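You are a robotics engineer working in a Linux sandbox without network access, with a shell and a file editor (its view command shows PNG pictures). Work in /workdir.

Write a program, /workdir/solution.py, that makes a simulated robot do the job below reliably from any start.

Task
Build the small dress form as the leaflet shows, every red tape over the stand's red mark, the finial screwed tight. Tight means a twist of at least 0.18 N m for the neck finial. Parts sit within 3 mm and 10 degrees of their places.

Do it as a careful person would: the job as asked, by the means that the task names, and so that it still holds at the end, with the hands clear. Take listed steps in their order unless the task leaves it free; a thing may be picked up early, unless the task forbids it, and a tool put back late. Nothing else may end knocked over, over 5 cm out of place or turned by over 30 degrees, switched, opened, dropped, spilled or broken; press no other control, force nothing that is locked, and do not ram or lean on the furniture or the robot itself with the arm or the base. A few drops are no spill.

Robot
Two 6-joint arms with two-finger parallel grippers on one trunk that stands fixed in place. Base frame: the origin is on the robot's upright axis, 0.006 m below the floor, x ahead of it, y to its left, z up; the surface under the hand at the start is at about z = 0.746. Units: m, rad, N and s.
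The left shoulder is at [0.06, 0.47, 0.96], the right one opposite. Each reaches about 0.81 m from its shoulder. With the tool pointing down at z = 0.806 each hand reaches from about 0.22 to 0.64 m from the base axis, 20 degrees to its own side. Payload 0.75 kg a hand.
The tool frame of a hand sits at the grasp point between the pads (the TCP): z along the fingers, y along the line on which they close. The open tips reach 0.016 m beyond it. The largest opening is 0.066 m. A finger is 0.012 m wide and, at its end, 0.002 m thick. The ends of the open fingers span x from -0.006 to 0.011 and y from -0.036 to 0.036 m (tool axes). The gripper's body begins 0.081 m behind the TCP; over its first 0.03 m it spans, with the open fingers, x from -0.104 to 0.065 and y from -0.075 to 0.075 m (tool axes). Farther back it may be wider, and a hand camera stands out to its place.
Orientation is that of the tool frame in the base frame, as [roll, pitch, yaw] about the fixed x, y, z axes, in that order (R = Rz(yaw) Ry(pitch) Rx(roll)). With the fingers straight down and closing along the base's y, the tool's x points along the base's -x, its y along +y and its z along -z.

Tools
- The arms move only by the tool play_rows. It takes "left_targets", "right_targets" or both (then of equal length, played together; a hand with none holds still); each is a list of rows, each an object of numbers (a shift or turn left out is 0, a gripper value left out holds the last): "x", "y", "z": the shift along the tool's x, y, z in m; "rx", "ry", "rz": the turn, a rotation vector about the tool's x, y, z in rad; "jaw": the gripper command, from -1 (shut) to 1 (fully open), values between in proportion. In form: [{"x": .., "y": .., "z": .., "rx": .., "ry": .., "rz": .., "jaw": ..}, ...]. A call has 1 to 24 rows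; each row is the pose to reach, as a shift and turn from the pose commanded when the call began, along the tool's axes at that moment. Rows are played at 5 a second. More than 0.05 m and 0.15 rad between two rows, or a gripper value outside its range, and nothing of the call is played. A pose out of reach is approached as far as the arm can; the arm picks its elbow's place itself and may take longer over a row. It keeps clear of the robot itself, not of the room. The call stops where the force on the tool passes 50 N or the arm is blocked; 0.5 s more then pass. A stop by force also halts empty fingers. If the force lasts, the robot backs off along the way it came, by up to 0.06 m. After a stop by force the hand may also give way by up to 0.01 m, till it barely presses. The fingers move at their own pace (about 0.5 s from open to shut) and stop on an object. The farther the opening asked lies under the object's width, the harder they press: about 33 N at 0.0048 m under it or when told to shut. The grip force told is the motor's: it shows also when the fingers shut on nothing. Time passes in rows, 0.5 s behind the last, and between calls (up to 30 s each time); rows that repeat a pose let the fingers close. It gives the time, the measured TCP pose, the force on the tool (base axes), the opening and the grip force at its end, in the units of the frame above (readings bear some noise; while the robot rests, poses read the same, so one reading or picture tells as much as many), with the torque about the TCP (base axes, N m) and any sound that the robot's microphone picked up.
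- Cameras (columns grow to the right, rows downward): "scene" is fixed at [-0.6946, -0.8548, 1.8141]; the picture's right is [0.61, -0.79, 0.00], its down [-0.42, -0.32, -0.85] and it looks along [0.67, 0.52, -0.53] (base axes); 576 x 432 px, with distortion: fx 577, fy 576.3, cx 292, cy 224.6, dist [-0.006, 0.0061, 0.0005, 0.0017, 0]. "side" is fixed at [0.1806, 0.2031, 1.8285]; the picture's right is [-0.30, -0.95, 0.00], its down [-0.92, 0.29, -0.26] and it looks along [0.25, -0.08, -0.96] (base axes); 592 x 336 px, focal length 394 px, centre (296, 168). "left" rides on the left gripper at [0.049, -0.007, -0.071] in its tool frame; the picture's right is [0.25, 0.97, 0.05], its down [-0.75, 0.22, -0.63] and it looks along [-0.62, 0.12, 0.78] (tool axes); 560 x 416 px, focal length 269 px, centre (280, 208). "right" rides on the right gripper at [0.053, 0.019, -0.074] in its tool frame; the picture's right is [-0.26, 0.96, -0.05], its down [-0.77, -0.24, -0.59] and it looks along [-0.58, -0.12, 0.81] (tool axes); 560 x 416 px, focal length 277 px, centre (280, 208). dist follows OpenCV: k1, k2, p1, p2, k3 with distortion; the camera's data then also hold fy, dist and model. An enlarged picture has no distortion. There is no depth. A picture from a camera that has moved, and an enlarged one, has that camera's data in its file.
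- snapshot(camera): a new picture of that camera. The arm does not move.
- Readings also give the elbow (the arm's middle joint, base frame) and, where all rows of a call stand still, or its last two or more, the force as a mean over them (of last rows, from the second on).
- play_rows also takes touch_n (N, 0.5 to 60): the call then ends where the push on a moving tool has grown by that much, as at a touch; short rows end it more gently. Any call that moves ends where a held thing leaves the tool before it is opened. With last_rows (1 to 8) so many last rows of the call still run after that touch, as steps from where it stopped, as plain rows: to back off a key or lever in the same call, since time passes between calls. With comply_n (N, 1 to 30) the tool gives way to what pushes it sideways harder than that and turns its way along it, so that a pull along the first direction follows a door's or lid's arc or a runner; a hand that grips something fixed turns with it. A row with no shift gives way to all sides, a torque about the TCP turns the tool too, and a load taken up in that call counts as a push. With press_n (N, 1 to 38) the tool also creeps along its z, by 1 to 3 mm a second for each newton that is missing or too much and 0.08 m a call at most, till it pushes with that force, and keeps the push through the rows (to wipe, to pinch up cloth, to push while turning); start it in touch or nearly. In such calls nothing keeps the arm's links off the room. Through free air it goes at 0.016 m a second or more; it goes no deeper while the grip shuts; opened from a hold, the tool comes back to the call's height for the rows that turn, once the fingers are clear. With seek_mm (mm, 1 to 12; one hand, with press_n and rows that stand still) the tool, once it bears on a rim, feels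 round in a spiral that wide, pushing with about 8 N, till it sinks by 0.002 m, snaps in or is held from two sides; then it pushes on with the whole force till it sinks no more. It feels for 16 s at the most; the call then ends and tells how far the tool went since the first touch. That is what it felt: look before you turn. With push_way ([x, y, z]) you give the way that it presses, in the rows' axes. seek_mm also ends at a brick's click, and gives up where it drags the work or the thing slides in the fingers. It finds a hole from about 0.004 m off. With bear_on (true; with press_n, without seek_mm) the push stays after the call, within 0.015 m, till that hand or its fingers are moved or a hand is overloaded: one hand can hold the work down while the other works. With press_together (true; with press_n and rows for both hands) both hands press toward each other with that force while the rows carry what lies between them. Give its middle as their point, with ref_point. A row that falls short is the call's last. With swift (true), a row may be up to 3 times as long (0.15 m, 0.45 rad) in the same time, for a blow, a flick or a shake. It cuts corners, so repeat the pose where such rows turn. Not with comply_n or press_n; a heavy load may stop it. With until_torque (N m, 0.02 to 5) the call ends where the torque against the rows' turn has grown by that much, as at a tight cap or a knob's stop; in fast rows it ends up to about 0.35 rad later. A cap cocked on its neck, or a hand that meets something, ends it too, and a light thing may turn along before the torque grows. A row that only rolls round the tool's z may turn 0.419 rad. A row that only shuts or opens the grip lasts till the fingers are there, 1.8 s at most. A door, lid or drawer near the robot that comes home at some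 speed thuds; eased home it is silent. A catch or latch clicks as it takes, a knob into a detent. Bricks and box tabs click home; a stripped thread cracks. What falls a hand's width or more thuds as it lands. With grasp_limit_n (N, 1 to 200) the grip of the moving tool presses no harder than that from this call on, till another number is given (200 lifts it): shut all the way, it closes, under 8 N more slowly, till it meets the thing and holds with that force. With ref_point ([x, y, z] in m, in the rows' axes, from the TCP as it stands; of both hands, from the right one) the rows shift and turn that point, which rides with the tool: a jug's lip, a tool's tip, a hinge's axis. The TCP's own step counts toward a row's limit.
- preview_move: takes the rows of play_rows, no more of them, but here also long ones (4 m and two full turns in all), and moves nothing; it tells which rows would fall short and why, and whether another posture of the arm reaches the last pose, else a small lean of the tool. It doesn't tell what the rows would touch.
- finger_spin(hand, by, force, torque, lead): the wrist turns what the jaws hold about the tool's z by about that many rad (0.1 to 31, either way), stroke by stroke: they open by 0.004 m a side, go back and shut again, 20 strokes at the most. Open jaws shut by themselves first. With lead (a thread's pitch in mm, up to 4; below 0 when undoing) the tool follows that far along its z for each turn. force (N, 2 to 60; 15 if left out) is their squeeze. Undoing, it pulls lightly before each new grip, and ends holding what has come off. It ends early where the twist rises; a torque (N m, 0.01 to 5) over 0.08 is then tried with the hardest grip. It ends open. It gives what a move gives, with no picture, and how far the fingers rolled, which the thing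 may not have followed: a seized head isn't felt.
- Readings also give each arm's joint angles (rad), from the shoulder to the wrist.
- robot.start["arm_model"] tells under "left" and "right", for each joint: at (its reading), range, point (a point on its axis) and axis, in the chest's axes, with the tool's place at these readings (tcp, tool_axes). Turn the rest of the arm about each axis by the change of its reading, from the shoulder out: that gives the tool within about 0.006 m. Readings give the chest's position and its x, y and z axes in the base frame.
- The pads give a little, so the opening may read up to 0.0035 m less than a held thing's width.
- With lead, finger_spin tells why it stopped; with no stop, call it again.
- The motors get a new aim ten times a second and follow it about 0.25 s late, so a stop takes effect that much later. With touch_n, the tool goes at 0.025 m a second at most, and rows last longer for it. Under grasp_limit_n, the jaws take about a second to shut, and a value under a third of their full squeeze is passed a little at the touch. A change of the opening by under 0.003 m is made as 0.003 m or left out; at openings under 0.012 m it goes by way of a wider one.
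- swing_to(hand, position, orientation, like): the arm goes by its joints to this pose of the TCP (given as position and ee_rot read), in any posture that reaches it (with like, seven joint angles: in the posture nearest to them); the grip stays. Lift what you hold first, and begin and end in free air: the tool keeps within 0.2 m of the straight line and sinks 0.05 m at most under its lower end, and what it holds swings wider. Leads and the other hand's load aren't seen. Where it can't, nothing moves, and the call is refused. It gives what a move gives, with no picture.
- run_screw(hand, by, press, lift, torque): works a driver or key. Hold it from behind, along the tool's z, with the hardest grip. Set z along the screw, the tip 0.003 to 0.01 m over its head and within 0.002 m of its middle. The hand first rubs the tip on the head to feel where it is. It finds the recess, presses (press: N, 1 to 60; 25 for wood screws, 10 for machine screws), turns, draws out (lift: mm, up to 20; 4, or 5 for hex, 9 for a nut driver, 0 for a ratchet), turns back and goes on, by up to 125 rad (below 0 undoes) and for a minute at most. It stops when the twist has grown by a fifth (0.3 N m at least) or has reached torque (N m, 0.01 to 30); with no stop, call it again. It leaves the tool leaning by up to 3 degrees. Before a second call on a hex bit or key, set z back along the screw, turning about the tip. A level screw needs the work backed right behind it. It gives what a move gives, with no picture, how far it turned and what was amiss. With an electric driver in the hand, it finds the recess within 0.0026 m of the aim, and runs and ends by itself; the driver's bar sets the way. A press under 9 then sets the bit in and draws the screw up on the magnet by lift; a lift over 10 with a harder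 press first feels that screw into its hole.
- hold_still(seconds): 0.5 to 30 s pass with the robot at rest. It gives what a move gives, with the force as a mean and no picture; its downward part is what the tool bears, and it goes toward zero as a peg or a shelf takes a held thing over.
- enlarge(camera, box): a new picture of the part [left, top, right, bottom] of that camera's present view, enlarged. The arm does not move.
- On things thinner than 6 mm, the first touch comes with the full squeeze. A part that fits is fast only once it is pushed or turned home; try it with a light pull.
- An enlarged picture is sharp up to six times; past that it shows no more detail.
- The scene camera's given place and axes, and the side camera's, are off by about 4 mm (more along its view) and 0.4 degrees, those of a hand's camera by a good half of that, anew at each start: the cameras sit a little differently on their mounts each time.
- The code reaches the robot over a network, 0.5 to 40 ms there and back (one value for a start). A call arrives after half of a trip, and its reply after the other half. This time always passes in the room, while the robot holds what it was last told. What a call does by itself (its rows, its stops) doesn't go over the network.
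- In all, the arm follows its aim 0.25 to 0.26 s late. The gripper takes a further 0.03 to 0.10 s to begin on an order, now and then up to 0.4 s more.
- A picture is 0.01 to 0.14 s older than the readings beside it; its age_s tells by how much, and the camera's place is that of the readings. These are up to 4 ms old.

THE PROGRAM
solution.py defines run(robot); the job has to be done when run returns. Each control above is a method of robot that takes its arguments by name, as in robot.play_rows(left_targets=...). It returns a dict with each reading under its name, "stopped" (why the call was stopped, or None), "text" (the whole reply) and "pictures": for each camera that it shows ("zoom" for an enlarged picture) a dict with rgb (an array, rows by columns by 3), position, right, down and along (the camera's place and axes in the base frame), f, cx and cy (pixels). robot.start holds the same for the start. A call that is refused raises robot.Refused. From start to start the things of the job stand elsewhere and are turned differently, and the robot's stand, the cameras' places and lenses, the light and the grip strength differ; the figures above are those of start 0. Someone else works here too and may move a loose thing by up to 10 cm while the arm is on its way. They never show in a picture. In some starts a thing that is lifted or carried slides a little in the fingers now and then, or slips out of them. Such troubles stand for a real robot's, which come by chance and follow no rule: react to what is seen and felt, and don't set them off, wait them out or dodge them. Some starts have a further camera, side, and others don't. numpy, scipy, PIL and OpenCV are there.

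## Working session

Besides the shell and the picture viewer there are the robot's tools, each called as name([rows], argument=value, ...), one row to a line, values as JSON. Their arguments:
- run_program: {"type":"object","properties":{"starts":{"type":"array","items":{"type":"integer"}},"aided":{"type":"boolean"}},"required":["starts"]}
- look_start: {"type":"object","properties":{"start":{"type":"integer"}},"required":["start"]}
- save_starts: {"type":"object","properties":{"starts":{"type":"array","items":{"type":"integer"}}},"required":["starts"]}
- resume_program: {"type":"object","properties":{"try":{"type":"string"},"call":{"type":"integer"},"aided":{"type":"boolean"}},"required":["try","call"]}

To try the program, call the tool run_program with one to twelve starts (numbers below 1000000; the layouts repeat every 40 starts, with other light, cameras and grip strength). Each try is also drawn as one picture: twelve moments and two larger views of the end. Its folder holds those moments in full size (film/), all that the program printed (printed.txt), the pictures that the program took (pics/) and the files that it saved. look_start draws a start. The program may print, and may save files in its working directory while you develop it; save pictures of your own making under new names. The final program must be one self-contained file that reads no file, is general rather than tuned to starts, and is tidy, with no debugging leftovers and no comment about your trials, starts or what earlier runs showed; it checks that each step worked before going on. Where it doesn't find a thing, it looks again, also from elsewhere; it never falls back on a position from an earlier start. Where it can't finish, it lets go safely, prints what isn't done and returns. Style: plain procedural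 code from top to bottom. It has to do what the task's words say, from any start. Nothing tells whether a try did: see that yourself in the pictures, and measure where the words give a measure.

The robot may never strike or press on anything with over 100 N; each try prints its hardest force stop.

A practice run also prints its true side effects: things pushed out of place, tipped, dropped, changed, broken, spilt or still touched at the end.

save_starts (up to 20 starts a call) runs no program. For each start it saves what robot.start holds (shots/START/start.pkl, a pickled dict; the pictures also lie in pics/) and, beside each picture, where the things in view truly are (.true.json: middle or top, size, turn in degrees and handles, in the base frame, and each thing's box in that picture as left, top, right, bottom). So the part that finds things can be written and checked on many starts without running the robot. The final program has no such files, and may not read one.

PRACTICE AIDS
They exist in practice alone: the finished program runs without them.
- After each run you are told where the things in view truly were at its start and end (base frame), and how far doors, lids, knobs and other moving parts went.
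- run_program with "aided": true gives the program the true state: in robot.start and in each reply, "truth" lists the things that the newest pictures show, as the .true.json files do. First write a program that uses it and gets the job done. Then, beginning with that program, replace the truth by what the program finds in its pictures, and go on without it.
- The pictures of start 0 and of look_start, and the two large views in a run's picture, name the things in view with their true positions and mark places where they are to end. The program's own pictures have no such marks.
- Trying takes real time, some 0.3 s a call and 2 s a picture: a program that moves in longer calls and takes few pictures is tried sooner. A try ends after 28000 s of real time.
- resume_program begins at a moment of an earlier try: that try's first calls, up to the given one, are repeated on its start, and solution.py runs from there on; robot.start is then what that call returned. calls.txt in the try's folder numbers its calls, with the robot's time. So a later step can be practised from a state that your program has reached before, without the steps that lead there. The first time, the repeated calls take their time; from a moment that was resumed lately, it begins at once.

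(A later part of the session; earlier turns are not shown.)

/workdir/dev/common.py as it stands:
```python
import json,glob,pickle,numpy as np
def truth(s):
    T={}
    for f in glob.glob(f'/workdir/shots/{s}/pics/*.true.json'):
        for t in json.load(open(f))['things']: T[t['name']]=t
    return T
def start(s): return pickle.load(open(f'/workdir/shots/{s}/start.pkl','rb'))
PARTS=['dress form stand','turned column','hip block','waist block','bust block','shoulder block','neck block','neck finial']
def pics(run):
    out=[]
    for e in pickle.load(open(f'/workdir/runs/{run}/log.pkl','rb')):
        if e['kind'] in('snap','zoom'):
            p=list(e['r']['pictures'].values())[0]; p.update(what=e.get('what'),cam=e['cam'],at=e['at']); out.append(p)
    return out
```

```bash
cd /workdir/runs; for s in 33 36 40 25; do echo "=== $s"; grep -nE "SETBACK|STROKE|HOLD|ODD|SLIDE|STAND" 035_start$s/log.txt | cut -c1-230 | tail -32; done
```

```text
=== 33
4:  SLIDE left [425.69 141.95] 137.4832 to [388. 132.] 149.4832 set()
10:  STAND [426.31 142.02] 137.4447
16:  STAND [381.41 131.07] 148.8341
45: STAND [381.66 131.97] 148.8908
51:  ODD 243 play_rows {'stopped': 'stopped in row 14 (left hand): the held thing left the tool; the commanded pose is now the measured one', 'heard': 'thud', 'stopped in row 14 (left hand)': 'the held thing left the tool; the com
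52: SETBACK 243 the hip is not where it should be
=== 36
7: STAND [379.49 167.39] 178.5963
37: STAND [381.04 164.78] 178.9311
57: STAND [383.9  162.01] 179.2665
77: STAND [384.74 160.38] 178.7621
95: STAND [385.34 160.59] 178.8253
112: STAND [385.72 160.34] 178.7759
128: STAND [386.91 158.12] 179.1777
140:  STROKE 473 2.98 above 5.9 free 0.035 felt [2] 0.0221 z 19.1 [0.376, 0.161, 0.993] 55.0 180.0
142:  STROKE 480 2.98 above 5.3 free 0.035 felt [0] 0.0224 z 21.3 [0.376, 0.161, 0.992] -117.0 179.0
144:  STROKE 487 2.99 above 5.0 free 0.035 felt [-1] 0.0224 z 21.4 [0.376, 0.161, 0.992] 72.0 179.0
146:  STROKE 494 2.98 above 4.5 free 0.035 felt [-1] 0.0221 z 22.3 [0.376, 0.161, 0.991] -99.0 179.0
148:  STROKE 501 2.99 above 4.1 free 0.035 felt [5] 0.0221 z 21.4 [0.377, 0.161, 0.991] 89.0 179.0
150:  STROKE 508 2.99 above 3.6 free 0.035 felt [-2] 0.0222 z 22.0 [0.377, 0.161, 0.99] -83.0 178.0
152:  STROKE 515 2.99 above 3.2 free 0.035 felt [-1] 0.0224 z 21.4 [0.377, 0.161, 0.99] 105.0 178.0
154:  STROKE 536 2.98 above 2.8 free 0.035 felt [-4 -2  0  0  0 -6  0 -6  0 -1  2 -2 -2 -1 -2] 0.0222 z 21.8 [0.378, 0.161, 0.989] -66.0 178.0
156:  STROKE 557 2.98 above 2.2 free 0.03 felt [ 0  0  2  1 -1  2 -1 -1 -1 -2  1  2  1 -4  1] 0.0221 z 22.1 [0.379, 0.16, 0.989] 123.0 177.0
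158:  STROKE 579 2.99 above 1.6 free 0.03 felt [-1 -3 -4  4  1  2 -2  3 -2  2  0 -3  2 -1 -1] 0.0222 z 22.3 [0.38, 0.16, 0.989] -50.0 176.0
160:  STROKE 600 2.98 above 1.2 free 0.03 felt [-1  2  1 -1 -3  1 -1 -3 -3 -1  0  0 -1 -1 -1] 0.0226 z 20.8 [0.381, 0.16, 0.988] 138.0 175.0
162:  STROKE 622 2.99 above 0.8 free 0.03 felt [-2  0 -1  3  0  1  3 -3 -2  0  2  2  1  0 -1] 0.0222 z 22.2 [0.381, 0.16, 0.988] -33.0 175.0
164:  STROKE 647 2.98 above 0.3 free 0.03 felt [-4 -1  2  0 -2  0 -2  2  1  5  2  8  1  5  6  3] 0.0221 z 21.2 [0.382, 0.159, 0.987] 157.0 175.0
166:  STROKE 668 0.88 above 0.1 free 0.03 felt [10 10  9 14 13 14 18 21 17 17 22 22 20 17 20] 0.0221 z 22.4 [0.383, 0.16, 0.987] 107.0 157.0
168:  HOLD True [-3.7, -7.7, 15.2] [-24.2  -21.06  13.92] [3. 6. 0.] 0
170:  STROKE 693 0.28 above -0.4 free 0.03 felt [18 15 17 25 25 29] 0.0221 z 20.7 [0.387, 0.167, 0.987] 99.0 156.0
=== 40
6:  SLIDE left [534.88  20.41] -12.7959 to [436. 116.] -12.7959 {'hip'}
17:  STAND [535.26  19.12] -12.7427
21:  STAND [441.45 113.51] -12.1631
50: STAND [441.55 112.81] -11.8678
73: STAND [443.27 111.2 ] -10.3309
99: STAND [445.59 108.76] -10.3785
124: STAND [447.4  107.26] -10.79
148: STAND [447.65 107.67] -11.1735
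162: SETBACK 517 the finial cannot be brought to the rod
163: SETBACK 517 the finial cannot be brought to the rod
164: SETBACK 517 the finial cannot be brought to the rod
165: SETBACK 517 the finial cannot be brought to the rod
166: SETBACK 517 the finial cannot be brought to the rod
167: SETBACK 517 the finial cannot be brought to the rod
168: SETBACK 517 the finial cannot be brought to the rod
169: SETBACK 517 the finial cannot be brought to the rod
170: SETBACK 517 the finial cannot be brought to the rod
171: SETBACK 517 the finial cannot be brought to the rod
=== 25
9:  SLIDE left [393.39 140.37] 119.681 to [428. 164.] 119.681 set()
14:  STAND [394.16 140.7 ] 119.7437
18:  STAND [427.91 164.89] 119.4091
46: STAND [429.77 163.99] 118.9153
55:  SLIDE left [429.77 163.99] 118.9153 to [428. 164.] 118.9153 set()
59:  STAND [429.86 164.03] 119.498
63:  STAND [427.97 161.57] 118.7949
65:  SLIDE left [427.97 161.57] 118.7949 to [428. 164.] 118.7949 set()
69:  STAND [427.75 161.87] 118.8432
73:  STAND [430.15 164.81] 118.9226
75:  SLIDE left [430.15 164.81] 118.9226 to [420. 164.] 118.9226 set()
79:  STAND [429.89 164.84] 118.3791
83:  STAND [419.2  163.31] 118.4161
103: STAND [422.14 159.42] 118.348
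129: STAND [425.77 156.81] 116.9391
147: STAND [428.58 154.39] 118.4778
162: SETBACK 472 the neck cannot be brought to the rod
163: SETBACK 472 the neck cannot be brought to the rod
164: SETBACK 472 the neck cannot be brought to the rod
165: SETBACK 472 the neck cannot be brought to the rod
166: SETBACK 472 the neck cannot be brought to the rod
167: SETBACK 472 the neck cannot be brought to the rod
168: SETBACK 472 the neck cannot be brought to the rod
169: SETBACK 472 the neck cannot be brought to the rod
170: SETBACK 472 the neck cannot be brought to the rod
171: SETBACK 472 the neck cannot be brought to the rod
```

```bash
cd /workdir; cat dev/hooks.py dev/lib.py dev/t10.py dev/t11.py dev/mkr.sh | cut -c1-220
```

```text
trace('survey','find','make_sure_of','take','set_down','thread_on','screw_on','slide_stand','clear_space','clear_hands','hold_stand')
DEV['ims']=[]; DEV['rec']={}
import copy
def rec(job,*a): DEV['rec'][DEV['n']+1]=copy.deepcopy((a,dict({k:job[k] for k in('model','places','mounted','held','lost')},readings={k:v for k,v in job['readings'].items() if k not in('pictures','truth')})))
_fit=fit_shape
def fit_shape(view,*a):
    f=_fit(view,*a)
    if f and (DEV.get('view') is not view or f['score']>DEV['fit']['score']): DEV['view'],DEV['fit']=view,f
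    return f
def keep(text):
    if DEV.get('view') is None: return ()
    DEV['ims'].append(draw(DEV['view'],DEV['fit'],240,'%d %s'%(DEV['n'],text))); return round(DEV['fit']['score'],2),round(DEV['fit']['share'],2)
_lf=look_for
def look_for(job,hand,name,T,*a):
    DEV['view']=None; rec(job,'look_for',hand,name,T,*a); v,f=_lf(job,hand,name,T,*a); log('look',DEV['n'],hand,name,bool(f),*keep('c'),*(('off',(twist_between(T,f['T'])*np.repeat([1000,57.3],3)).round(1),'err',err(job,n
_sih=see_in_hand
def see_in_hand(job,hand,name,T,*a):
    DEV['view']=None; rec(job,'see_in_hand',hand,name,T,*a); r=_sih(job,hand,name,T,*a); log('in hand',DEV['n'],name,*keep('h'),'opening',opening(job,hand),*(('NONE',) if r is None else ('moved',(twist_between(T,r)*np.re
_lower=lower
def lower(job,hand,goal,height,step):
    n=job['held'][hand][0]
    if step==0.0015:
        a,b=err(job,n,held_pose(job,hand)),err(job,'stand',job['places']['stand'])
        if len(a): log('AT TIP',n,hand,'true miss',(held_pose(job,hand)[:2,3]-job['places']['stand'][:2,3])*1000-a[:2]+b[:2],'yaw',round(a[3]-b[3],1)*(n not in ROUND))
    r=_lower(job,hand,goal,height,step); log('lower %.0f (tip%+.0f) lag %.1f'%(height*1000,(height-rod_above(job,n))*1000,(r-height)*1000),(held_pose(job,hand)[:2,3]-goal[:2,3])*1000,job['readings'][hand+'_ft_force']); r
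_turn=turn_finial
def turn_finial(job,hand,finial,step,free):
    q=joints(job,hand)[5]; g=(tool_pose(job,hand)[:3,3]-finial[:3,3])*1000; r=_turn(job,hand,finial,step,free); t=tru(job,'finial')
    log('STROKE',DEV['n'],'%.2f'%abs(q-joints(job,hand)[5]),'above %.1f'%((finial[2,3]-seat(job,'finial')[2,3])*1000),'free',free,'felt',(r*100).round().astype(int)[-16:],opening(job,hand),'z %.1f'%g[2],*((t['centre'],t[
_cs=choose_slide
def choose_slide(job):
    r=_cs(job); log('SLIDE',r[0],job['places']['stand'][:2,3]*1000,np.degrees(yaw_of(job['places']['stand'])),'to',r[2][:2,3]*1000,np.degrees(yaw_of(r[2])),r[4]); return r
_ms=measure_stand
def measure_stand(job,hand):
    _ms(job,hand); log('STAND',job['places']['stand'][:2,3]*1000,np.degrees(yaw_of(job['places']['stand'])))
_hs=hold_stand
def hold_stand(job,hand,m):
    a=tru(job,'stand'); r=_hs(job,hand,m); f=job['readings'][hand+'_ft_force']; b=tru(job,'stand'); log('HOLD',r,f,(carry(tool_pose(job,hand),FINGER[0].mean(0))-np.r_[m[:2],job['model'][TABLE]])*1000,*((np.subtract(b['ce
_ns=next_step
def next_step(job):
    DEV['step']=DEV.get('step',0)+1; dump(job,'job%d.pkl'%(DEV['n'] if DEV['step']>1 else 0))
    try: return _ns(job)
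    except Setback as e: log('SETBACK',DEV['n'],e); print('setback:',e); raise
def sheets():
    I=DEV['ims']; pickle.dump([cv2.imencode('.jpg',i)[1] for i in I],open('fits.pkl','wb')); pickle.dump(DEV['rec'],open('rec.pkl','wb'))
_nj=new_job
def new_job(robot):
    job=_nj(Spy(robot)); job['side']='side' in robot.start['pictures']; DEV['job']=job; return job
import glob,os
exec(''.join(open(f).read() for f in sorted(glob.glob('/workdir/src/*.py'))+['/workdir/dev/dbg.py']))
from common import truth,start,pics,PARTS
from mont import mont
import json,sys
np.set_printoptions(linewidth=200,suppress=True,precision=2)
NOM=np.array([[120,120,250],[32,32,45],[82,53.5,45],[72.2,48.6,41],[74,51.9,38],[80,46.7,33],[30,27.55,19],[25.1,25.1,28]])/1000
def true_scale(s):
    T=truth(s%40); S=np.array([T[n]['size'] for n in PARTS]); return (S*NOM).sum()/(NOM**2).sum()
def mkview(p):
    return dict(T=picture_pose(p),f=p['f'],c=np.array([p['cx'],p['cy']])-0.5,rgb=p['rgb'].astype(np.float32),hidden=np.zeros(p['rgb'].shape[:2],bool),stacked=False)
def fileview(f):
    p=json.load(open(f[:-4]+'.json')); p['rgb']=cv2.imread(f)[:,:,::-1]; return mkview(p)
def loadjob(run,name='job.pkl'):
    import gzip; j=pickle.load(gzip.open(f'/workdir/runs/{run}/{name}','rb')); j['room']=j['room'].astype(float); j.setdefault('clearance',1.0); return j
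_run=run
def run(robot):
    try: _run(robot)
    except Exception: log(traceback.format_exc()); print('CRASH',traceback.format_exc()[-200:])
    dump(DEV['job']); sheets()
def run(robot):
    job=resumed(robot,BLOB)
    try:
        try: build(job); print('built')
        except (Setback,RuntimeError) as e: print('not done',e)
        clear_hands(job)
    except Exception: log(traceback.format_exc()); print('CRASH',traceback.format_exc()[-200:])
    dump(job); sheets()
#!/bin/bash
# usage: mkr.sh test run [pkl]
cd /workdir; dev/mk.sh $1
python3 -c "
import base64
open('/workdir/solution.py','a').write('\nBLOB=%r\n'%base64.b85encode(open('/workdir/runs/$2/${3:-job.pkl}','rb').read()).decode())"
```

```bash
cd /workdir/runs; sed -n 163,200p 035_start36/log.txt | cut -c1-250; ls 035_start36 035_start36/film; echo; sed -n 44,80p 035_start33/log.txt | cut -c1-200; cat ../dev/why.py; cat ../dev/dbg.py | cut -c1-200
```

```text
  look 626 left finial True 0.92 1.0 off [ 0.1 -0.4 -0.5 -0.1 -0.1  0.2] err [10.7 -3.8 -0.1  0.   0. ]
  STROKE 647 2.98 above 0.3 free 0.03 felt [-4 -1  2  0 -2  0 -2  2  1  5  2  8  1  5  6  3] 0.0221 z 21.2 [0.382, 0.159, 0.987] 157.0 175.0
  look 651 left finial True 0.93 1.0 off [ 0.9 -0.2 -0.2 -0.2 -0.1  0.3] err [10.5 -3.   0.7 -0.   0. ]
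  STROKE 668 0.88 above 0.1 free 0.03 felt [10 10  9 14 13 14 18 21 17 17 22 22 20 17 20] 0.0221 z 22.4 [0.383, 0.16, 0.987] 107.0 157.0
  > hold_stand right call 671 t 862 cpu 63
  HOLD True [-3.7, -7.7, 15.2] [-24.2  -21.06  13.92] [3. 6. 0.] 0
  look 684 left finial True 0.96 1.0 off [ 4.5  7.2 -0.5 -0.2 -0.1 -0.1] err [10.9 -2.8  0.2 -0.   0. ]
  STROKE 693 0.28 above -0.4 free 0.03 felt [18 15 17 25 25 29] 0.0221 z 20.7 [0.387, 0.167, 0.987] 99.0 156.0
  look 701 left finial True 0.92 1.0 off [10.1  5.5 -0.   0.5 -0.  -0. ] err [10.  -3.4  0.6  0.   0. ]
  look 707 left finial True 0.98 1.0 off [11.   6.2  1.  -0.1  0.1  1.2] err [10.9 -2.7  1.6  0.   0. ]
  look 709 left finial True 0.99 1.0 off [10.1  4.8  0.9 -0.  -0.1 -1.1] err [10.  -4.1  1.5  0.   0. ]
  look 711 left finial True 0.95 1.0 off [10.   5.6  0.7 -0.2  0.1  0.6] err [ 9.9 -3.3  1.3  0.   0. ]
 > clear_hands call 711 t 928 cpu 64
035_start36:
calls.txt
film
film.png
fits.pkl
job.pkl
job0.pkl
job195.pkl
job210.pkl
job234.pkl
job244.pkl
job254.pkl
job275.pkl
job299.pkl
job315.pkl
job336.pkl
job355.pkl
job374.pkl
job389.pkl
job409.pkl
job426.pkl
job443.pkl
job459.pkl
log.txt
pics
printed.txt
rec.pkl
solution.py

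035_start36/film:
00_0s.png
01_37s.png
02_79s.png
03_102s.png
04_155s.png
05_219s.png
06_315s.png
07_439s.png
08_605s.png
09_712s.png
10_834s.png
11_939s.png

 look 229 left stand True 0.82 1.0 off [-1.1 -0.2 -0.8  0.2  0.1  0. ] err [-2.9  1.9 -0.4  0.9  0. ]
 STAND [381.66 131.97] 148.8908
 > take left hip call 229 t 328 cpu 37
  look 233 left hip True 0.87 1.0 off [ 0.   0.3  0.1 -0.1  0.1 -0. ] err [-3.6  1.5  0.6  0.5  0. ]
  in hand 238 hip 0.8 1.0 opening 0.0659 moved [-0.1 -0.2  0.   0.  -0.1 -0. ] err [-3.7  1.2  0.5  0.5  0. ]
  in hand 241 hip 0.72 1.0 opening 0.0565 moved [ 0.7  0.   0.1  0.   0.1 -0. ] err [-3.6  1.8  1.2  0.3  0. ]
 > thread_on left call 241 t 349 cpu 38
  ODD 243 play_rows {'stopped': 'stopped in row 14 (left hand): the held thing left the tool; the commanded pose is now the measured one', 'heard': 'thud', 'stopped in row 14 (left hand)': 'the held t
 SETBACK 243 the hip is not where it should be
 > find hip call 244 t 360 cpu 38
 > clear_hands call 329 t 544 cpu 49
from lib import *
def why(run,name,pk='job0.pkl',k=7,alone=False):
    job=loadjob(run,pk); P=job['places'][name]; print('==',run,name,P[:3,3],'scale %.3f'%job['model'][SCALE]); R=[]
    if alone: job['places']={n:T for n,T in job['places'].items() if n in(name,)}
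    grip=grips(job,name,GRIP_SKEWS); T=(spins(name,P)[:,None]@grip).reshape(-1,4,4)
    for h in HANDS:
        q=joints_for(job,h,np.stack([backed(T,APPROACH),backed(T,APPROACH/2),T,raised(T,LIFT)],-3)); room=joint_room(q); jump=abs(np.diff(q,axis=-2)).max((-1,-2))
        gap,radii=ball_gaps(job,h,q,jaws_for(name),skip={name}); short=gap-(0.0015+0.25*radii)
        for i in range(len(T)):
            w=np.unravel_index(short[i].argmin(),short[i].shape); g=inverse(P)@T[i]
            R.append((min(room[i].min(),0)+min(short[i].min()*10,0)+min(0.8-jump[i],0),h,'head %d dip %d'%(np.degrees(yaw_of(spun(T[i],np.pi/2)))-90,np.degrees(np.arctan2(-g[2,2],-g[2,0]))),'room',room[i],'jump %.1f short %.0f'%(jump[i],short[i].min()*1000),int(w[0]),int(w[1]),q[i,2]))
    for r in sorted(R,key=lambda r:-r[0])[:k]: print(*r[1:])
    return job
if __name__=='__main__':
    why('029_start9','column',k=4); why('029_start10','column',k=4); why('029_start17','waist',k=4); why('029_start4','bust',k=4); why('029_start4','waist',alone=True,k=4)

# ================= DEV ONLY =================
import time,pickle,traceback,functools
LONG=dict(zip(THINGS,['dress form stand','turned column','hip block','waist block','bust block','shoulder block','neck block','neck finial']))
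DEV=dict(T={},depth=0,n=0,job=None,t0=time.process_time(),keep=[])
def log(*a):
    with open('log.txt','a') as f, np.printoptions(precision=2,suppress=True,linewidth=250): print(' '*DEV['depth'],*[round(float(x),4) if isinstance(x,(float,np.floating)) else x for x in a],file=f)
class Spy:
    def __init__(s,r): s.r=r; s.start=r.start; s.Refused=r.Refused; DEV['T'].update({t['name']:t for t in r.start.get('truth',[])})
    def __getattr__(s,k):
        def call(**kw):
            DEV['n']+=1; r=getattr(s.r,k)(**kw); DEV['fresh']={t['name'] for t in r.get('truth') or []}
            DEV['T'].update({t['name']:t for t in r.get('truth') or []})
            odd={a:v for a,v in r.items() if not a.startswith(('left_','right_','chest')) and 'allow' not in a and a not in('time_s','text','pictures','truth','stops so far') and v is not None}
            if odd and k not in('snapshot','enlarge'): log('ODD',DEV['n'],k,odd)
            return r
        return call
def tru(job,n):
    r=job['robot']
    if 'truth' not in r.start: return None
    for c in('side','scene','left','right'):
        if c=='side' and not job.get('side'): continue
        r.snapshot(camera=c)
        if LONG[n] in DEV['fresh']: break
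    return DEV['T'][LONG[n]]
def show(job,n,msg=''):
    t=tru(job,n)
    if t: log('TRUE',msg,n,t['centre'],'yaw',t['yaw'],'tilt',t['tilt'],t['foot_top_z'])
    return t
def err(job,n,T,fresh=True):
    t=tru(job,n) if fresh else DEV['T'].get(LONG[n])
    if not t: return ''
    c=carry(T,UP*MESH[n]['height']*job['model'][SCALE]/2+[0,(MESH[n]['rows'][:,3].max()-MESH[n]['rows'][:,2].max())/2,0])
    return np.r_[(c-t['centre'])*1000,np.degrees(wrap(yaw_of(T)-np.radians(t['yaw'])))*(n not in ROUND),t['tilt']].round(1)
def draw(view,fit,size=300,text=''):
    P,N,tg,K,M=fit['edges']; uv=project(view,carry(fit['T'],P*fit['scale']))[0]
    c=(uv.min(0)+uv.max(0))/2; h=(uv.max(0)-uv.min(0)).max()*0.65; k=size/(2*h)
    rgb=view['rgb'].copy(); rgb[view['hidden']&~ndimage.binary_erosion(view['hidden'])]=(255,255,0)
    im=cv2.warpAffine(rgb.astype(np.uint8)[:,:,::-1],np.array([[k,0,size/2-k*c[0]],[0,k,size/2-k*c[1]]]),(size,size),flags=cv2.INTER_CUBIC)
    for u,m in zip((uv-c)*k+size/2,M): cv2.circle(im,tuple((u*16).astype(int)),18,(255,0,0) if m>0.5 else (0,0,255),-1,cv2.LINE_AA,4)
    cv2.putText(im,'%s %s %.2f %.2f'%(text,fit['name'],fit['score'],fit['share']),(2,12),0,0.42,(0,255,255))
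    return im
def dump(job,name='job.pkl'):
    import gzip
    j={k:v for k,v in job.items() if k!='robot'}; j['views']=[]; j['readings']={a:b for a,b in j['readings'].items() if a!='pictures'}
    j['room']=(np.round(np.minimum(j['room'],0.12)*1000)/1000).astype(np.float16); j['lens']={h:dict(p,rgb=np.zeros_like(p['rgb'])) for h,p in j['lens'].items()}
    with gzip.open(name,'wb',compresslevel=3) as f: pickle.dump(j,f)
def traced(f):
    @functools.wraps(f)
    def g(job,*a,**k):
        log('>',f.__name__,*[x for x in a if isinstance(x,str)],'call',DEV['n'],'t %.0f'%job['readings']['time_s'],'cpu %.0f'%(time.process_time()-DEV['t0'])); DEV['depth']+=1
        try: r=f(job,*a,**k)
        finally: DEV['depth']-=1
        if r is False: log('< FALSE',f.__name__)
        return r
    return g
def trace(*names):
    for n in names: globals()[n]=traced(globals()[n])
def begin(robot):
    job=new_job(Spy(robot)); job['side']='side' in robot.start['pictures']; DEV['job']=job
    for h in HANDS: rise(job,h)
    for h in HANDS: park(job,h)
    return job
def resumed(robot,blob):
    import base64,zlib
    job=pickle.loads(zlib.decompress(base64.b85decode(blob),31)); job['room']=job['room'].astype(float)
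    job['robot']=Spy(robot); DEV['job']=job; job['readings']=job['robot'].hold_still(seconds=0.5); return job
```

```bash
cd /workdir; cat src/45_table.py; cat dev/mont.py; ls runs/035_start33/pics | tail -70 | grep png | tr '\n' ' '
```

```text
# ---------------------------------------------------------------- telling things from the table

def finger_mask(view, tool, opening):
    mask = np.zeros(view["rgb"].shape[:2], np.uint8)
    for side in (-1, 1):
        uv, depth = project(view, carry(tool, (FINGER + [0, opening / 2, 0]) * [1, side, 1]))
        for k in range(len(FINGER) - 1):
            fill_hull(mask, uv[k:k + 2].reshape(-1, 2))
    return cv2.distanceTransform(1 - mask, cv2.DIST_L2, 3) < 0.03 * view["f"]


def on_level(view, uv, z):
    """Where the rays through these pixels meet the height z; far off for rays that don't."""
    ray = np.concatenate([(uv - view["c"]) / view["f"], np.ones(uv.shape[:-1] + (1,))], -1) @ view["T"][:3, :3].T
    return view["T"][:3, 3] + ray * (z - view["T"][2, 3]) / np.minimum(ray[..., 2:], -1e-3)


def pixel_grid(view):
    return np.indices(view["rgb"].shape[:2])[::-1].transpose(1, 2, 0)


def tint(view):
    """Redness and blueness against green, which shadows leave nearly as they are."""
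    light = np.log(cv2.GaussianBlur(view["rgb"], (0, 0), 1.0) + 8)
    return light[..., ::2] - light[..., 1:2]


def common_tints(tints):
    count = np.histogram2d(*tints.T, 120, [(-1.2, 1.2)] * 2)[0]
    count = ndimage.gaussian_filter(count, 1.2)
    peaks = np.argwhere((count == ndimage.maximum_filter(count, 5)) & (count > 0.15 * count.max()))
    return sorted(((peaks + 0.5) * 0.02 - 1.2).tolist(), key=lambda t: t[0] + 0.3 * t[1])


def table_tint(views, table_z):
    """The greenest of the colours that are common in the work space."""
    tints = []
    for view in views:
        at = on_level(view, pixel_grid(view), table_z)
        near = (norm((at[..., :2] - [0.4, 0]) / [0.2, 0.38]) < 1) & ~view["hidden"] & (view["rgb"][..., 1] > 55)
        tints.append(tint(view)[near])
    return np.array(common_tints(np.concatenate(tints))[0])


def like_tint(view, colour):
    """Mask of the pixels that show a bare top of about this tint."""
    tints, green = tint(view), cv2.GaussianBlur(view["rgb"][..., 1], (0, 0), 1.0)
    usable = ~view["hidden"] & (view["rgb"][..., 0] < 245)
    for width in (0.09, 0.06):
        near = (norm(tints - colour) < width) & usable & (green > 55)
        if near.sum() < 1500:
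            return np.zeros(green.shape, bool)
        colour = np.median(tints[near], 0)
    shade = green / np.median(green[near])
    mask = (norm((tints - colour) / [0.07, 0.1]) < 1) & (shade > 0.35) & (shade < 1.6) & usable
    labels, _ = ndimage.label(ndimage.binary_opening(mask))
    return (labels > 0) & (np.bincount(labels.ravel())[labels] > 400)


def blobs(view, colour, table_z):
    """Patches of a part's size that stand out from the bare table, or that are redder than what is round them."""
    spokes = rot_z(circle(24))[:, :2, 0]
    found = []
    for ground in (view["bare"], cv2.GaussianBlur(tint(view)[..., 0], (0, 0), 1.5) < colour[0] + 0.19):
        depth = cv2.distanceTransform(np.pad(~ground & ~view["hidden"], 1).astype(np.uint8), cv2.DIST_L2, 5)[1:-1, 1:-1]
        smooth = cv2.GaussianBlur(depth, (0, 0), 3)
        peaks = np.argwhere((smooth == ndimage.maximum_filter(smooth, 7)) & (depth > 4))[:, ::-1]
        for uv in peaks[np.argsort(-lookup(depth, peaks))]:
            place = on_level(view, uv, table_z + 0.016)
            pixel, size = project(view, place)[1] / view["f"], lookup(depth, uv)
            ring = uv + spokes * (1.45 * size + 3)
            free = lookup(ground, ring)
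            if 0.008 < size * pixel < 0.08 and pixel < 0.0022 and free.mean() > 0.4 and all(norm(uv - b["uv"]) > 1.3 * b["size"] for b in found):
                shade = np.median(lookup(view["rgb"], uv + spokes * size * 0.55)[:, 1]) / np.median(lookup(view["rgb"], ring[free])[:, 1] + 1)
                found.append(dict(uv=uv, size=size, place=place, radius=size * pixel, shade=shade))
    return found
import sys,cv2,numpy as np,glob
def mont(files,cols,out,w=None,label=True):
    ims=[cv2.imread(f) if isinstance(f,str) else f for f in files]
    h0,w0=ims[0].shape[:2]
    w=w or w0; h=int(h0*w/w0)
    ims=[cv2.resize(i,(w,h),interpolation=cv2.INTER_AREA if i.shape[1]>w else cv2.INTER_CUBIC) for i in ims]
    if label:
        for i,f in zip(ims,files):
            if isinstance(f,str): cv2.putText(i,f.split('/')[-1][:-4],(3,14),0,0.5,(0,255,255),1)
    while len(ims)%cols: ims.append(np.zeros_like(ims[0]))
    cv2.imwrite(out,np.vstack([np.hstack(ims[i:i+cols]) for i in range(0,len(ims),cols)]))
if __name__=='__main__':
    mont(sys.argv[3:],int(sys.argv[1]),'/workdir/dev/m.png',int(sys.argv[2]))
286_zoom.png 288_left.png 289_zoom.png 290_zoom.png 294_left.png 301_right.png 302_zoom.png 303_zoom.png 308_left.png 309_zoom.png 310_zoom.png 312_left.png 313_zoom.png 314_zoom.png 321_right.png 322_zoom.png 323_zoom.png 324_zoom.png 325_zoom.png 328_right.png 329_zoom.png 330_zoom.png 338_left.png 342_left.png 347_right.png 354_left.png 355_zoom.png 358_left.png 359_zoom.png 366_right.png 367_zoom.png 368_zoom.png 370_right.png 371_zoom.png 372_zoom.png 
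```

```bash
cd /workdir; cat src/40_edges.py src/20_geom.py
```

```text
# ---------------------------------------------------------------- fitting a shape to a picture

def build_mesh(shape):
    """Rings of points round the part's axis, and the edges between its facets with both facets' normals."""
    rows = np.array([r + r[1:] * 2 if len(r) == 2 else r for r in shape["rows"]], float) / 1000
    angle = np.arange(72) * np.pi / 36
    c, s = np.cos(angle), np.sin(angle)
    rings = []
    for k, (z, a, front, back) in enumerate(rows):
        n = 200 if k in shape.get("square", ()) else shape.get("power", 2)
        r = (abs(c) ** n + abs(s) ** n) ** (-1 / n)
        rings.append(np.c_[a * r * c, np.where(s < 0, front, back) * r * s, np.full(72, z)])
    V = np.array(rings)
    W = np.roll(V, -1, 1)
    cap = np.tile(UP, (1, 72, 1))
    N = np.concatenate([-cap, unit(np.cross(W[1:] - V[:-1], V[1:] - W[:-1])), cap])
    pairs = ((V, V[:-1]), (W, V[1:]), (N[:-1], np.roll(N[1:-1], 1, 1)), (N[1:], N[1:-1]))
    edges = [np.concatenate([a.reshape(-1, 3), b.reshape(-1, 3)]) for a, b in pairs]
    return dict(shape, rows=rows, V=V, N=N, edges=edges, height=rows[-1, 0], radius=rows[:, 1].max(),
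                marks=surface_marks(shape, V, N))


def on_wall(V, N, z, column):
    """Points and normals of the side wall at heights z, in the given columns of the mesh."""
    levels = V[:, 0, 2]
    k = np.clip(np.searchsorted(levels, z) - 1, 0, len(levels) - 2)
    t = ((z - levels[k]) / (levels[k + 1] - levels[k]))[:, None]
    return V[k, column] * (1 - t) + V[k + 1, column] * t, unit(N[k + 1, column] + N[k + 1, column - 1])


def along_polygon(corners, steps):
    corners = np.array(corners, float)
    side = np.roll(corners, -1, 0) - corners
    t = np.linspace(0.2, 0.8, steps)[None, :, None]
    return (corners[:, None] + t * side[:, None]).reshape(-1, 3), np.repeat(unit(side), steps, 0)


def surface_marks(shape, V, N):
    """Lines drawn on a part, as rows of: point, direction, two normals that must face the camera, kind."""
    marks = []
    top, columns = V[-1, 0, 2], np.arange(0, 72, 2)

    def add(points, directions, first, second, kind):
        first, second = np.broadcast_to(first, points.shape), np.broadcast_to(second, points.shape)
        marks.append(np.c_[points, unit(directions), first, second, np.full(len(points), kind)])

    for level, z, way in ((-1, top, 1), (0, 0.0, -1)):
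        if "hole" in shape:
            ring, h = V[level], shape["hole"] / 1000
            add(ring[columns], way * (ring[columns + 1] - ring[columns - 1]), way * UP, N[level - way, columns], RIM)
            add(*along_polygon([(h, h, z), (-h, h, z), (-h, -h, z), (h, -h, z)][::way], 6), way * UP, way * UP, HOLE)
        if "bore" in shape:
            out = unit(V[0, ::3] * [1, 1, 0])
            add(out * shape["bore"] / 1000 + z * UP, way * np.cross(UP, out), way * UP, way * UP, HOLE)
    if "band" in shape:
        points, normals = on_wall(V, N, np.full(36, shape["band"] / 1000), columns)
        sideways = unit(np.cross(UP, normals))
        add(points + BAND_PROUD * normals, sideways, normals, unit(np.cross(sideways, V[-1, columns] - points)), BAND)
    if "hole" in shape:
        points, normals = on_wall(V, N, np.linspace(0.1, 0.92, 12) * top, np.full(12, 54))
        add(points + TAPE_PROUD * normals, np.cross(normals, [1, 0, 0]), normals, N[-2, 54], TAPE)
    if "diamond" in shape:
        far, near, half, mid, z0, z1, z2 = np.array(shape["diamond"]) / 1000
        add(*along_polygon([(0, -far, z0), (half, -mid, z1), (0, -near, z2), (-half, -mid, z1)], 6), UP, UP, DIAMOND)
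    return np.concatenate(marks) if marks else np.zeros((0, 13))


MESH = {name: build_mesh(shape) for name, shape in SHAPES.items()}


def project(view, points):
    """Pixels and depths of points given in the base frame."""
    local = (np.asarray(points) - view["T"][:3, 3]) @ view["T"][:3, :3]
    return local[..., :2] / np.maximum(local[..., 2:], 0.005) * view["f"] + view["c"], local[..., 2]


def inside(view, uv, border=0):
    h, w = view["rgb"].shape[:2]
    return (uv[..., 0] >= border) & (uv[..., 1] >= border) & (uv[..., 0] <= w - 1 - border) & (uv[..., 1] <= h - 1 - border)


def lookup(image, uv):
    h, w = image.shape[:2]
    return image[np.clip(np.rint(uv[..., 1]), 0, h - 1).astype(int), np.clip(np.rint(uv[..., 0]), 0, w - 1).astype(int)]


def fill_hull(mask, uv):
    if len(uv) > 2:
        cv2.fillConvexPoly(mask, cv2.convexHull((np.clip(uv, -2e4, 2e4) * 8).astype(np.int32)), 1, shift=3)


def silhouette(view, name, T, scale):
    uv, depth = project(view, carry(T, MESH[name]["V"] * scale))
    mask = np.zeros(view["rgb"].shape[:2], np.uint8)
    for k in range(len(uv) - 1):
        fill_hull(mask, uv[k:k + 2][depth[k:k + 2] > 0.005])
    return mask


def behind_fingers(view, points):
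    """Which points the fingers hide, for a view in which a part may stand in front of them."""
    if "fingers" not in view:
        return np.zeros(len(points), bool)
    tool, jaws = view["fingers"]
    x, y, z = 1000 * carry(inverse(tool), np.linspace(points, view["T"][:3, 3], 20)).T
    levels, *sides = np.array(FINGER_SECTIONS[::-1]).T
    low, high, inner, outer = (np.interp(z, levels, side) for side in sides)
    out = abs(y) - 500 * jaws
    return ((z < levels[-1]) & (x > low) & (x < high) & (out > inner + 0.5) & (out < outer + 2)).any(1)


def expected_edges(view, name, T, scale):
    """Points of the part where the picture should show an edge or a line, with their normals in the picture."""
    mesh = MESH[name]
    eye = carry(inverse(T), view["T"][:3, 3]) / scale
    A, B, first, second = mesh["edges"]
    d1, d2 = ((eye - A) * first).sum(1), ((eye - A) * second).sum(1)
    k = np.flatnonzero(d1 * d2 < 0)
    length = np.r_[0, np.cumsum(norm(unit(A[k] - eye) - unit(B[k] - eye)))]
    where = np.interp(np.linspace(0.002, 0.998, mesh.get("samples", 110)) * length[-1], length, np.arange(len(length)))
    k = k[where.astype(int)]
    points = A[k] + (where % 1)[:, None] * (B[k] - A[k])
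    normals = first[k] * abs(d2[k, None]) + second[k] * abs(d1[k, None])
    marks = mesh["marks"]
    ray = unit(eye - marks[:, :3])
    facing = np.minimum((ray * marks[:, 6:9]).sum(1), (ray * marks[:, 9:12]).sum(1)) > 0.22
    kinds = np.r_[np.full(len(points), OUTLINE), marks[facing, 12]].astype(int)
    points = np.r_[points, marks[facing, :3]]
    normals = np.r_[normals, np.cross(marks[facing, 3:6], ray[facing])]
    normals = unit((normals @ T[:3, :3].T @ view["T"][:3, :3])[:, :2])
    uv, depth = project(view, carry(T, points * scale))
    outer = (kinds != OUTLINE) | (lookup(silhouette(view, name, T, scale), uv + 2 * normals) == 0) | ~inside(view, uv, 3)
    seam = view["stacked"] & (points[:, 2] < 0.001)
    kept = outer & ~seam & (depth > 0.015) & ~behind_fingers(view, carry(T, points * scale))
    return [a[kept] for a in (points, uv, normals, kinds)]


def visible(view, uv):
    return inside(view, uv, 3) & ~lookup(view["hidden"], uv)


def share_shown(view, name, edges):
    """How much of a part, or of the stand's foot, the picture can show."""
    counted = edges[0][:, 2] < (0.02 if name == "stand" else 1)
    return visible(view, edges[1][counted]).sum() / max(counted.sum(), 1)


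def find_edges(view, uv, normals, kinds, reach):
    """For each expected edge: how far along its normal the picture shows it, and how clearly."""
    pitch = max(0.5, reach / 14)
    t = np.arange(-20, 21) * pitch
    profile = 0
    for side in (-1.2, 0, 1.2):
        at = (uv + side * normals[:, ::-1] * [1, -1])[:, None] + t[None, :, None] * normals[:, None]
        profile = profile + cv2.remap(view["rgb"], at.astype(np.float32), None, cv2.INTER_LINEAR, borderMode=cv2.BORDER_REPLICATE) / 3
    blur = max(1.0, 0.9 / pitch)
    level = ndimage.gaussian_filter1d(profile, 3 * blur, axis=1) + 25
    slope = ndimage.gaussian_filter1d(profile, blur, axis=1, order=1) * 3 * blur
    rise = slope / level
    brighter, redder, bluer = rise.mean(2), rise[..., 0] - rise[..., 1], rise[..., 2] - rise[..., 1]
    wide = max(blur, view["px_per_mm"] * 0.6 / pitch)
    dip = (ndimage.gaussian_filter1d(profile, wide, axis=1, order=2) / level).mean(2) * 2 * wide ** 2
    wide = max(blur, view["px_per_mm"] * 1.5 / pitch)
    red = (profile[..., 0] - profile[..., 1]) / (profile[..., 0] + profile[..., 1] + 30)
    streak = -ndimage.gaussian_filter1d(red, wide, axis=1, order=2, mode="nearest") * 2 * wide ** 2 * (wide < 7)
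    outline = np.sqrt((0.3 * brighter) ** 2 + np.minimum(redder, 0.3 * redder) ** 2 * 4 + (0.5 * bluer) ** 2)
    strength = np.choose(kinds[:, None], [outline, bluer - redder, 0.5 * brighter, dip, streak, -0.5 * redder])
    peak = (strength >= np.roll(strength, 1, 1)) & (strength >= np.roll(strength, -1, 1)) & (abs(t) <= reach)
    merit = np.sqrt(np.clip(strength, 0, 0.5)) * np.exp(-0.7 * (t / reach) ** 2) * peak
    rows, best = np.arange(len(uv)), np.clip(merit.argmax(1), 3, len(t) - 4)
    clear = np.where(merit[rows, best] > 0, strength[rows, best], 0)
    sharp = np.where(np.isin(kinds, (BAND, TAPE))[:, None], strength, norm(slope))
    best = best + np.stack([sharp[rows, best + d] for d in (-1, 0, 1)]).argmax(0) - 1
    a, b, c = (sharp[rows, best + d] for d in (-1, 0, 1))
    offset = t[best] + pitch * np.clip(0.5 * (a - c) / np.minimum(a - 2 * b + c, -1e-9), -1, 1)
    return offset, np.clip((clear - 0.04) / 0.08, 0, 1)


def edge_jacobian(view, T, points, normals):
    """Pixels that each edge moves along its normal for a twist of the part."""
    R = view["T"][:3, :3]
    local = (points - view["T"][:3, 3]) @ R
    pull = np.c_[normals, -(normals * local[:, :2]).sum(1) / local[:, 2]] * (view["f"] / local[:, 2:]) @ R.T
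    return np.c_[pull, np.cross(points - T[:3, 3], pull)]


def fit_shape(view, name, start, scale, spread, reach_mm):
    """Moves the part from `start` till its edges lie on the picture's. spread: how far it may go, as a twist."""
    T = start
    middle = carry(T, UP * min(MESH[name]["height"] / 2, 0.025))
    view["px_per_mm"] = view["f"] / max(project(view, middle)[1], 0.03) / 1000
    fine = max(0.5, 0.12 * view["px_per_mm"])
    reach = max(reach_mm * view["px_per_mm"], 5 * fine)
    prior = np.diag(1 / np.array(spread, float) ** 2)
    reaches = [reach * 0.6 ** k for k in range(12) if reach * 0.6 ** k > 5 * fine]
    for reach in reaches[:1] + reaches + [5 * fine] * 2:
        edges = expected_edges(view, name, T, scale)
        shown = visible(view, edges[1])
        if shown.sum() < 15:
            return None
        points, uv, normals, kinds = (a[shown] for a in edges)
        offset, clear = find_edges(view, uv, normals, kinds, reach)
        target, sigma = (uv * normals).sum(1) + offset, max(reach / 4, fine)
        for softness in (3, 1.5, 1):
            placed = carry(T, points * scale)
            miss = target - (project(view, placed)[0] * normals).sum(1)
            J = edge_jacobian(view, T, placed, normals)
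            weight = clear / (1 + (miss / (sigma * softness)) ** 2) ** 2 / (2 * sigma) ** 2
            info = J.T @ (J * weight[:, None])
            T = nudged(T, np.linalg.solve(info + prior, J.T @ (weight * miss) - prior @ twist_between(start, T)))
    match = clear * np.exp(-0.5 * (miss / (1.8 * fine)) ** 2)
    return dict(name=name, T=T, info=info, score=match[kinds != TAPE].mean(), share=share_shown(view, name, edges), scale=scale,
                edges=(points, normals, target, kinds, match))


def edge_responses(view, shrink, border):
    """For eight directions: how clearly the shrunk picture shows an edge across that direction."""
    small = cv2.resize(view["rgb"], None, fx=1 / shrink, fy=1 / shrink, interpolation=cv2.INTER_AREA)
    light = np.log(cv2.GaussianBlur(small, (0, 0), 0.6) + 25) @ np.float32([[0.12, 1, 0], [0.12, -1, -0.5], [0.12, 0, 0.5]])
    slope = cv2.Sobel(light, cv2.CV_32F, 1, 0) + 1j * cv2.Sobel(light, cv2.CV_32F, 0, 1)
    doubled = (slope ** 2).sum(2)
    clear = np.clip((np.sqrt(abs(doubled)) - 0.06) / 0.2, 0, 1)
    hidden = cv2.resize(view["hidden"].astype(np.uint8), small.shape[1::-1]) > 0
    maps = []
    for k in range(8):
        match = (clear * np.cos(np.angle(doubled) / 2 - k * np.pi / 8) ** 8).astype(np.float32)
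        match = 0.3 * match + 0.7 * cv2.dilate(match, cv2.getStructuringElement(cv2.MORPH_CROSS, (3, 3)))
        maps.append(np.pad(np.where(hidden, 0.35, match), border, constant_values=0.35))
    return np.array(maps, np.float32)


def search_shapes(view, guesses, scale, radius, zooms=(1.0,)):
    """Slides each guess (name, pose) over the picture by up to `radius`. Gives (score, name, pose), the best first."""
    eye, distance = view["T"][:3, 3], project(view, guesses[0][1][:3, 3])[1]
    cell = max(0.0009, min(MESH[name]["radius"] for name, _ in guesses) / 30)
    shrink = max(1.0, cell * view["f"] / distance)
    reach = int(radius * view["f"] / distance / shrink) + 1
    maps = edge_responses(view, shrink, 2 * reach + 1)
    windows = np.lib.stride_tricks.sliding_window_view(maps, (2 * reach + 1,) * 2, axis=(1, 2))
    results = []
    for name, T in guesses:
        _, uv, normals, kinds = expected_edges(view, name, T, scale)
        uv, normals = uv[kinds != TAPE], normals[kinds != TAPE]
        way = np.rint(np.arctan2(normals[:, 1], normals[:, 0]) * 8 / np.pi).astype(int) % 8
        middle = carry(T, UP * min(MESH[name]["height"] / 2, 0.02))
        centre, depth = project(view, middle)
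        best = (0, name, T)
        for zoom in zooms if len(uv) > 15 else ():
            at = np.rint((centre + (uv - centre) * zoom + 0.5) / shrink - 0.5).astype(int) + reach + 1
            at = np.clip(at, 0, np.array(windows.shape[2:0:-1]) - 1)
            _, score, _, where = cv2.minMaxLoc(windows[way, at[:, 1], at[:, 0]].mean(0))
            if score > best[0]:
                ray = np.r_[(centre + (np.array(where) - reach) * shrink - view["c"]) / view["f"], 1]
                best = (score, name, shifted(T, eye + view["T"][:3, :3] @ ray * depth / zoom - middle))
        results.append(best)
    return sorted(results, key=lambda r: -r[0])

# ---------------------------------------------------------------- poses

def rot(vector):
    return cv2.Rodrigues(np.asarray(vector, float))[0]


def rotvec(R):
    return Rotation.from_matrix(R).as_rotvec()


def rot_in_plane(angle, i, j):
    R = np.zeros(np.shape(angle) + (3, 3))
    R[..., i, i] = R[..., j, j] = np.cos(angle)
    R[..., j, i], R[..., i, j], R[..., 3 - i - j, 3 - i - j] = np.sin(angle), -np.sin(angle), 1
    return R


def rot_y(angle):
    return rot_in_plane(angle, 2, 0)


def rot_z(angle):
    return rot_in_plane(angle, 0, 1)


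def pointing(heading, dip, roll=0.0):
    """Axes of a tool that points along a heading and dips below the level; unrolled, its fingers close level."""
    return rot_z(heading) @ rot_y(np.pi / 2 + dip) @ rot_z(roll)


def pose(R, p):
    T = np.zeros(np.broadcast_shapes(np.shape(R)[:-2], np.shape(p)[:-1]) + (4, 4))
    T[..., :3, :3], T[..., :3, 3], T[..., 3, 3] = R, p, 1
    return T


def inverse(T):
    return pose(T[:3, :3].T, -T[:3, :3].T @ T[:3, 3])


def carry(T, points):
    return np.asarray(points) @ T[:3, :3].T + T[:3, 3]


def shifted(T, shift):
    return pose(T[..., :3, :3], T[..., :3, 3] + shift)


def raised(T, height):
    return shifted(T, UP * height)


def backed(T, distance):
    return shifted(T, -T[..., :3, 2] * np.asarray(distance)[..., None])


def nudged(T, twist):
    """T shifted by twist[:3] and turned about its own origin by twist[3:]."""
    return pose(rot(twist[3:]) @ T[:3, :3], T[:3, 3] + twist[:3])


def twist_between(A, B):
    return np.r_[B[:3, 3] - A[:3, 3], rotvec(B[:3, :3] @ A[:3, :3].T)]


def spun(T, angle):
    return pose(T[..., :3, :3] @ rot_z(angle), T[..., :3, 3])


def norm(v):
    return np.linalg.norm(v, axis=-1)


def unit(v):
    return v / np.maximum(norm(v), 1e-12)[..., None]


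def wrap(a):
    return (a + np.pi) % (2 * np.pi) - np.pi


def circle(count):
    return np.arange(count) * 2 * np.pi / count


def yaw_of(T):
    return np.arctan2(T[..., 1, 0], T[..., 0, 0])


def cross_matrix(v):
    return np.array([[0, -v[2], v[1]], [v[2], 0, -v[0]], [-v[1], v[0], 0]])
```

```bash
cd /workdir/runs/035_start33/pics; ls *.png | awk -F_ '$1>=255' | tr '\n' ' '; python3 ../../../dev/mont.py 6 300 $(ls *.png | awk -F_ '$1>=270' | head -30)
```

```text
256_zoom.png 260_zoom.png 263_zoom.png 268_zoom.png 273_zoom.png 276_zoom.png 282_left.png 285_left.png 286_zoom.png 288_left.png 289_zoom.png 290_zoom.png 294_left.png 301_right.png 302_zoom.png 303_zoom.png 308_left.png 309_zoom.png 310_zoom.png 312_left.png 313_zoom.png 314_zoom.png 321_right.png 322_zoom.png 323_zoom.png 324_zoom.png 325_zoom.png 328_right.png 329_zoom.png 330_zoom.png 338_left.png 342_left.png 347_right.png 354_left.png 355_zoom.png 358_left.png 359_zoom.png 366_right.png 367_zoom.png 368_zoom.png 370_right.png 371_zoom.png 372_zoom.png 
```

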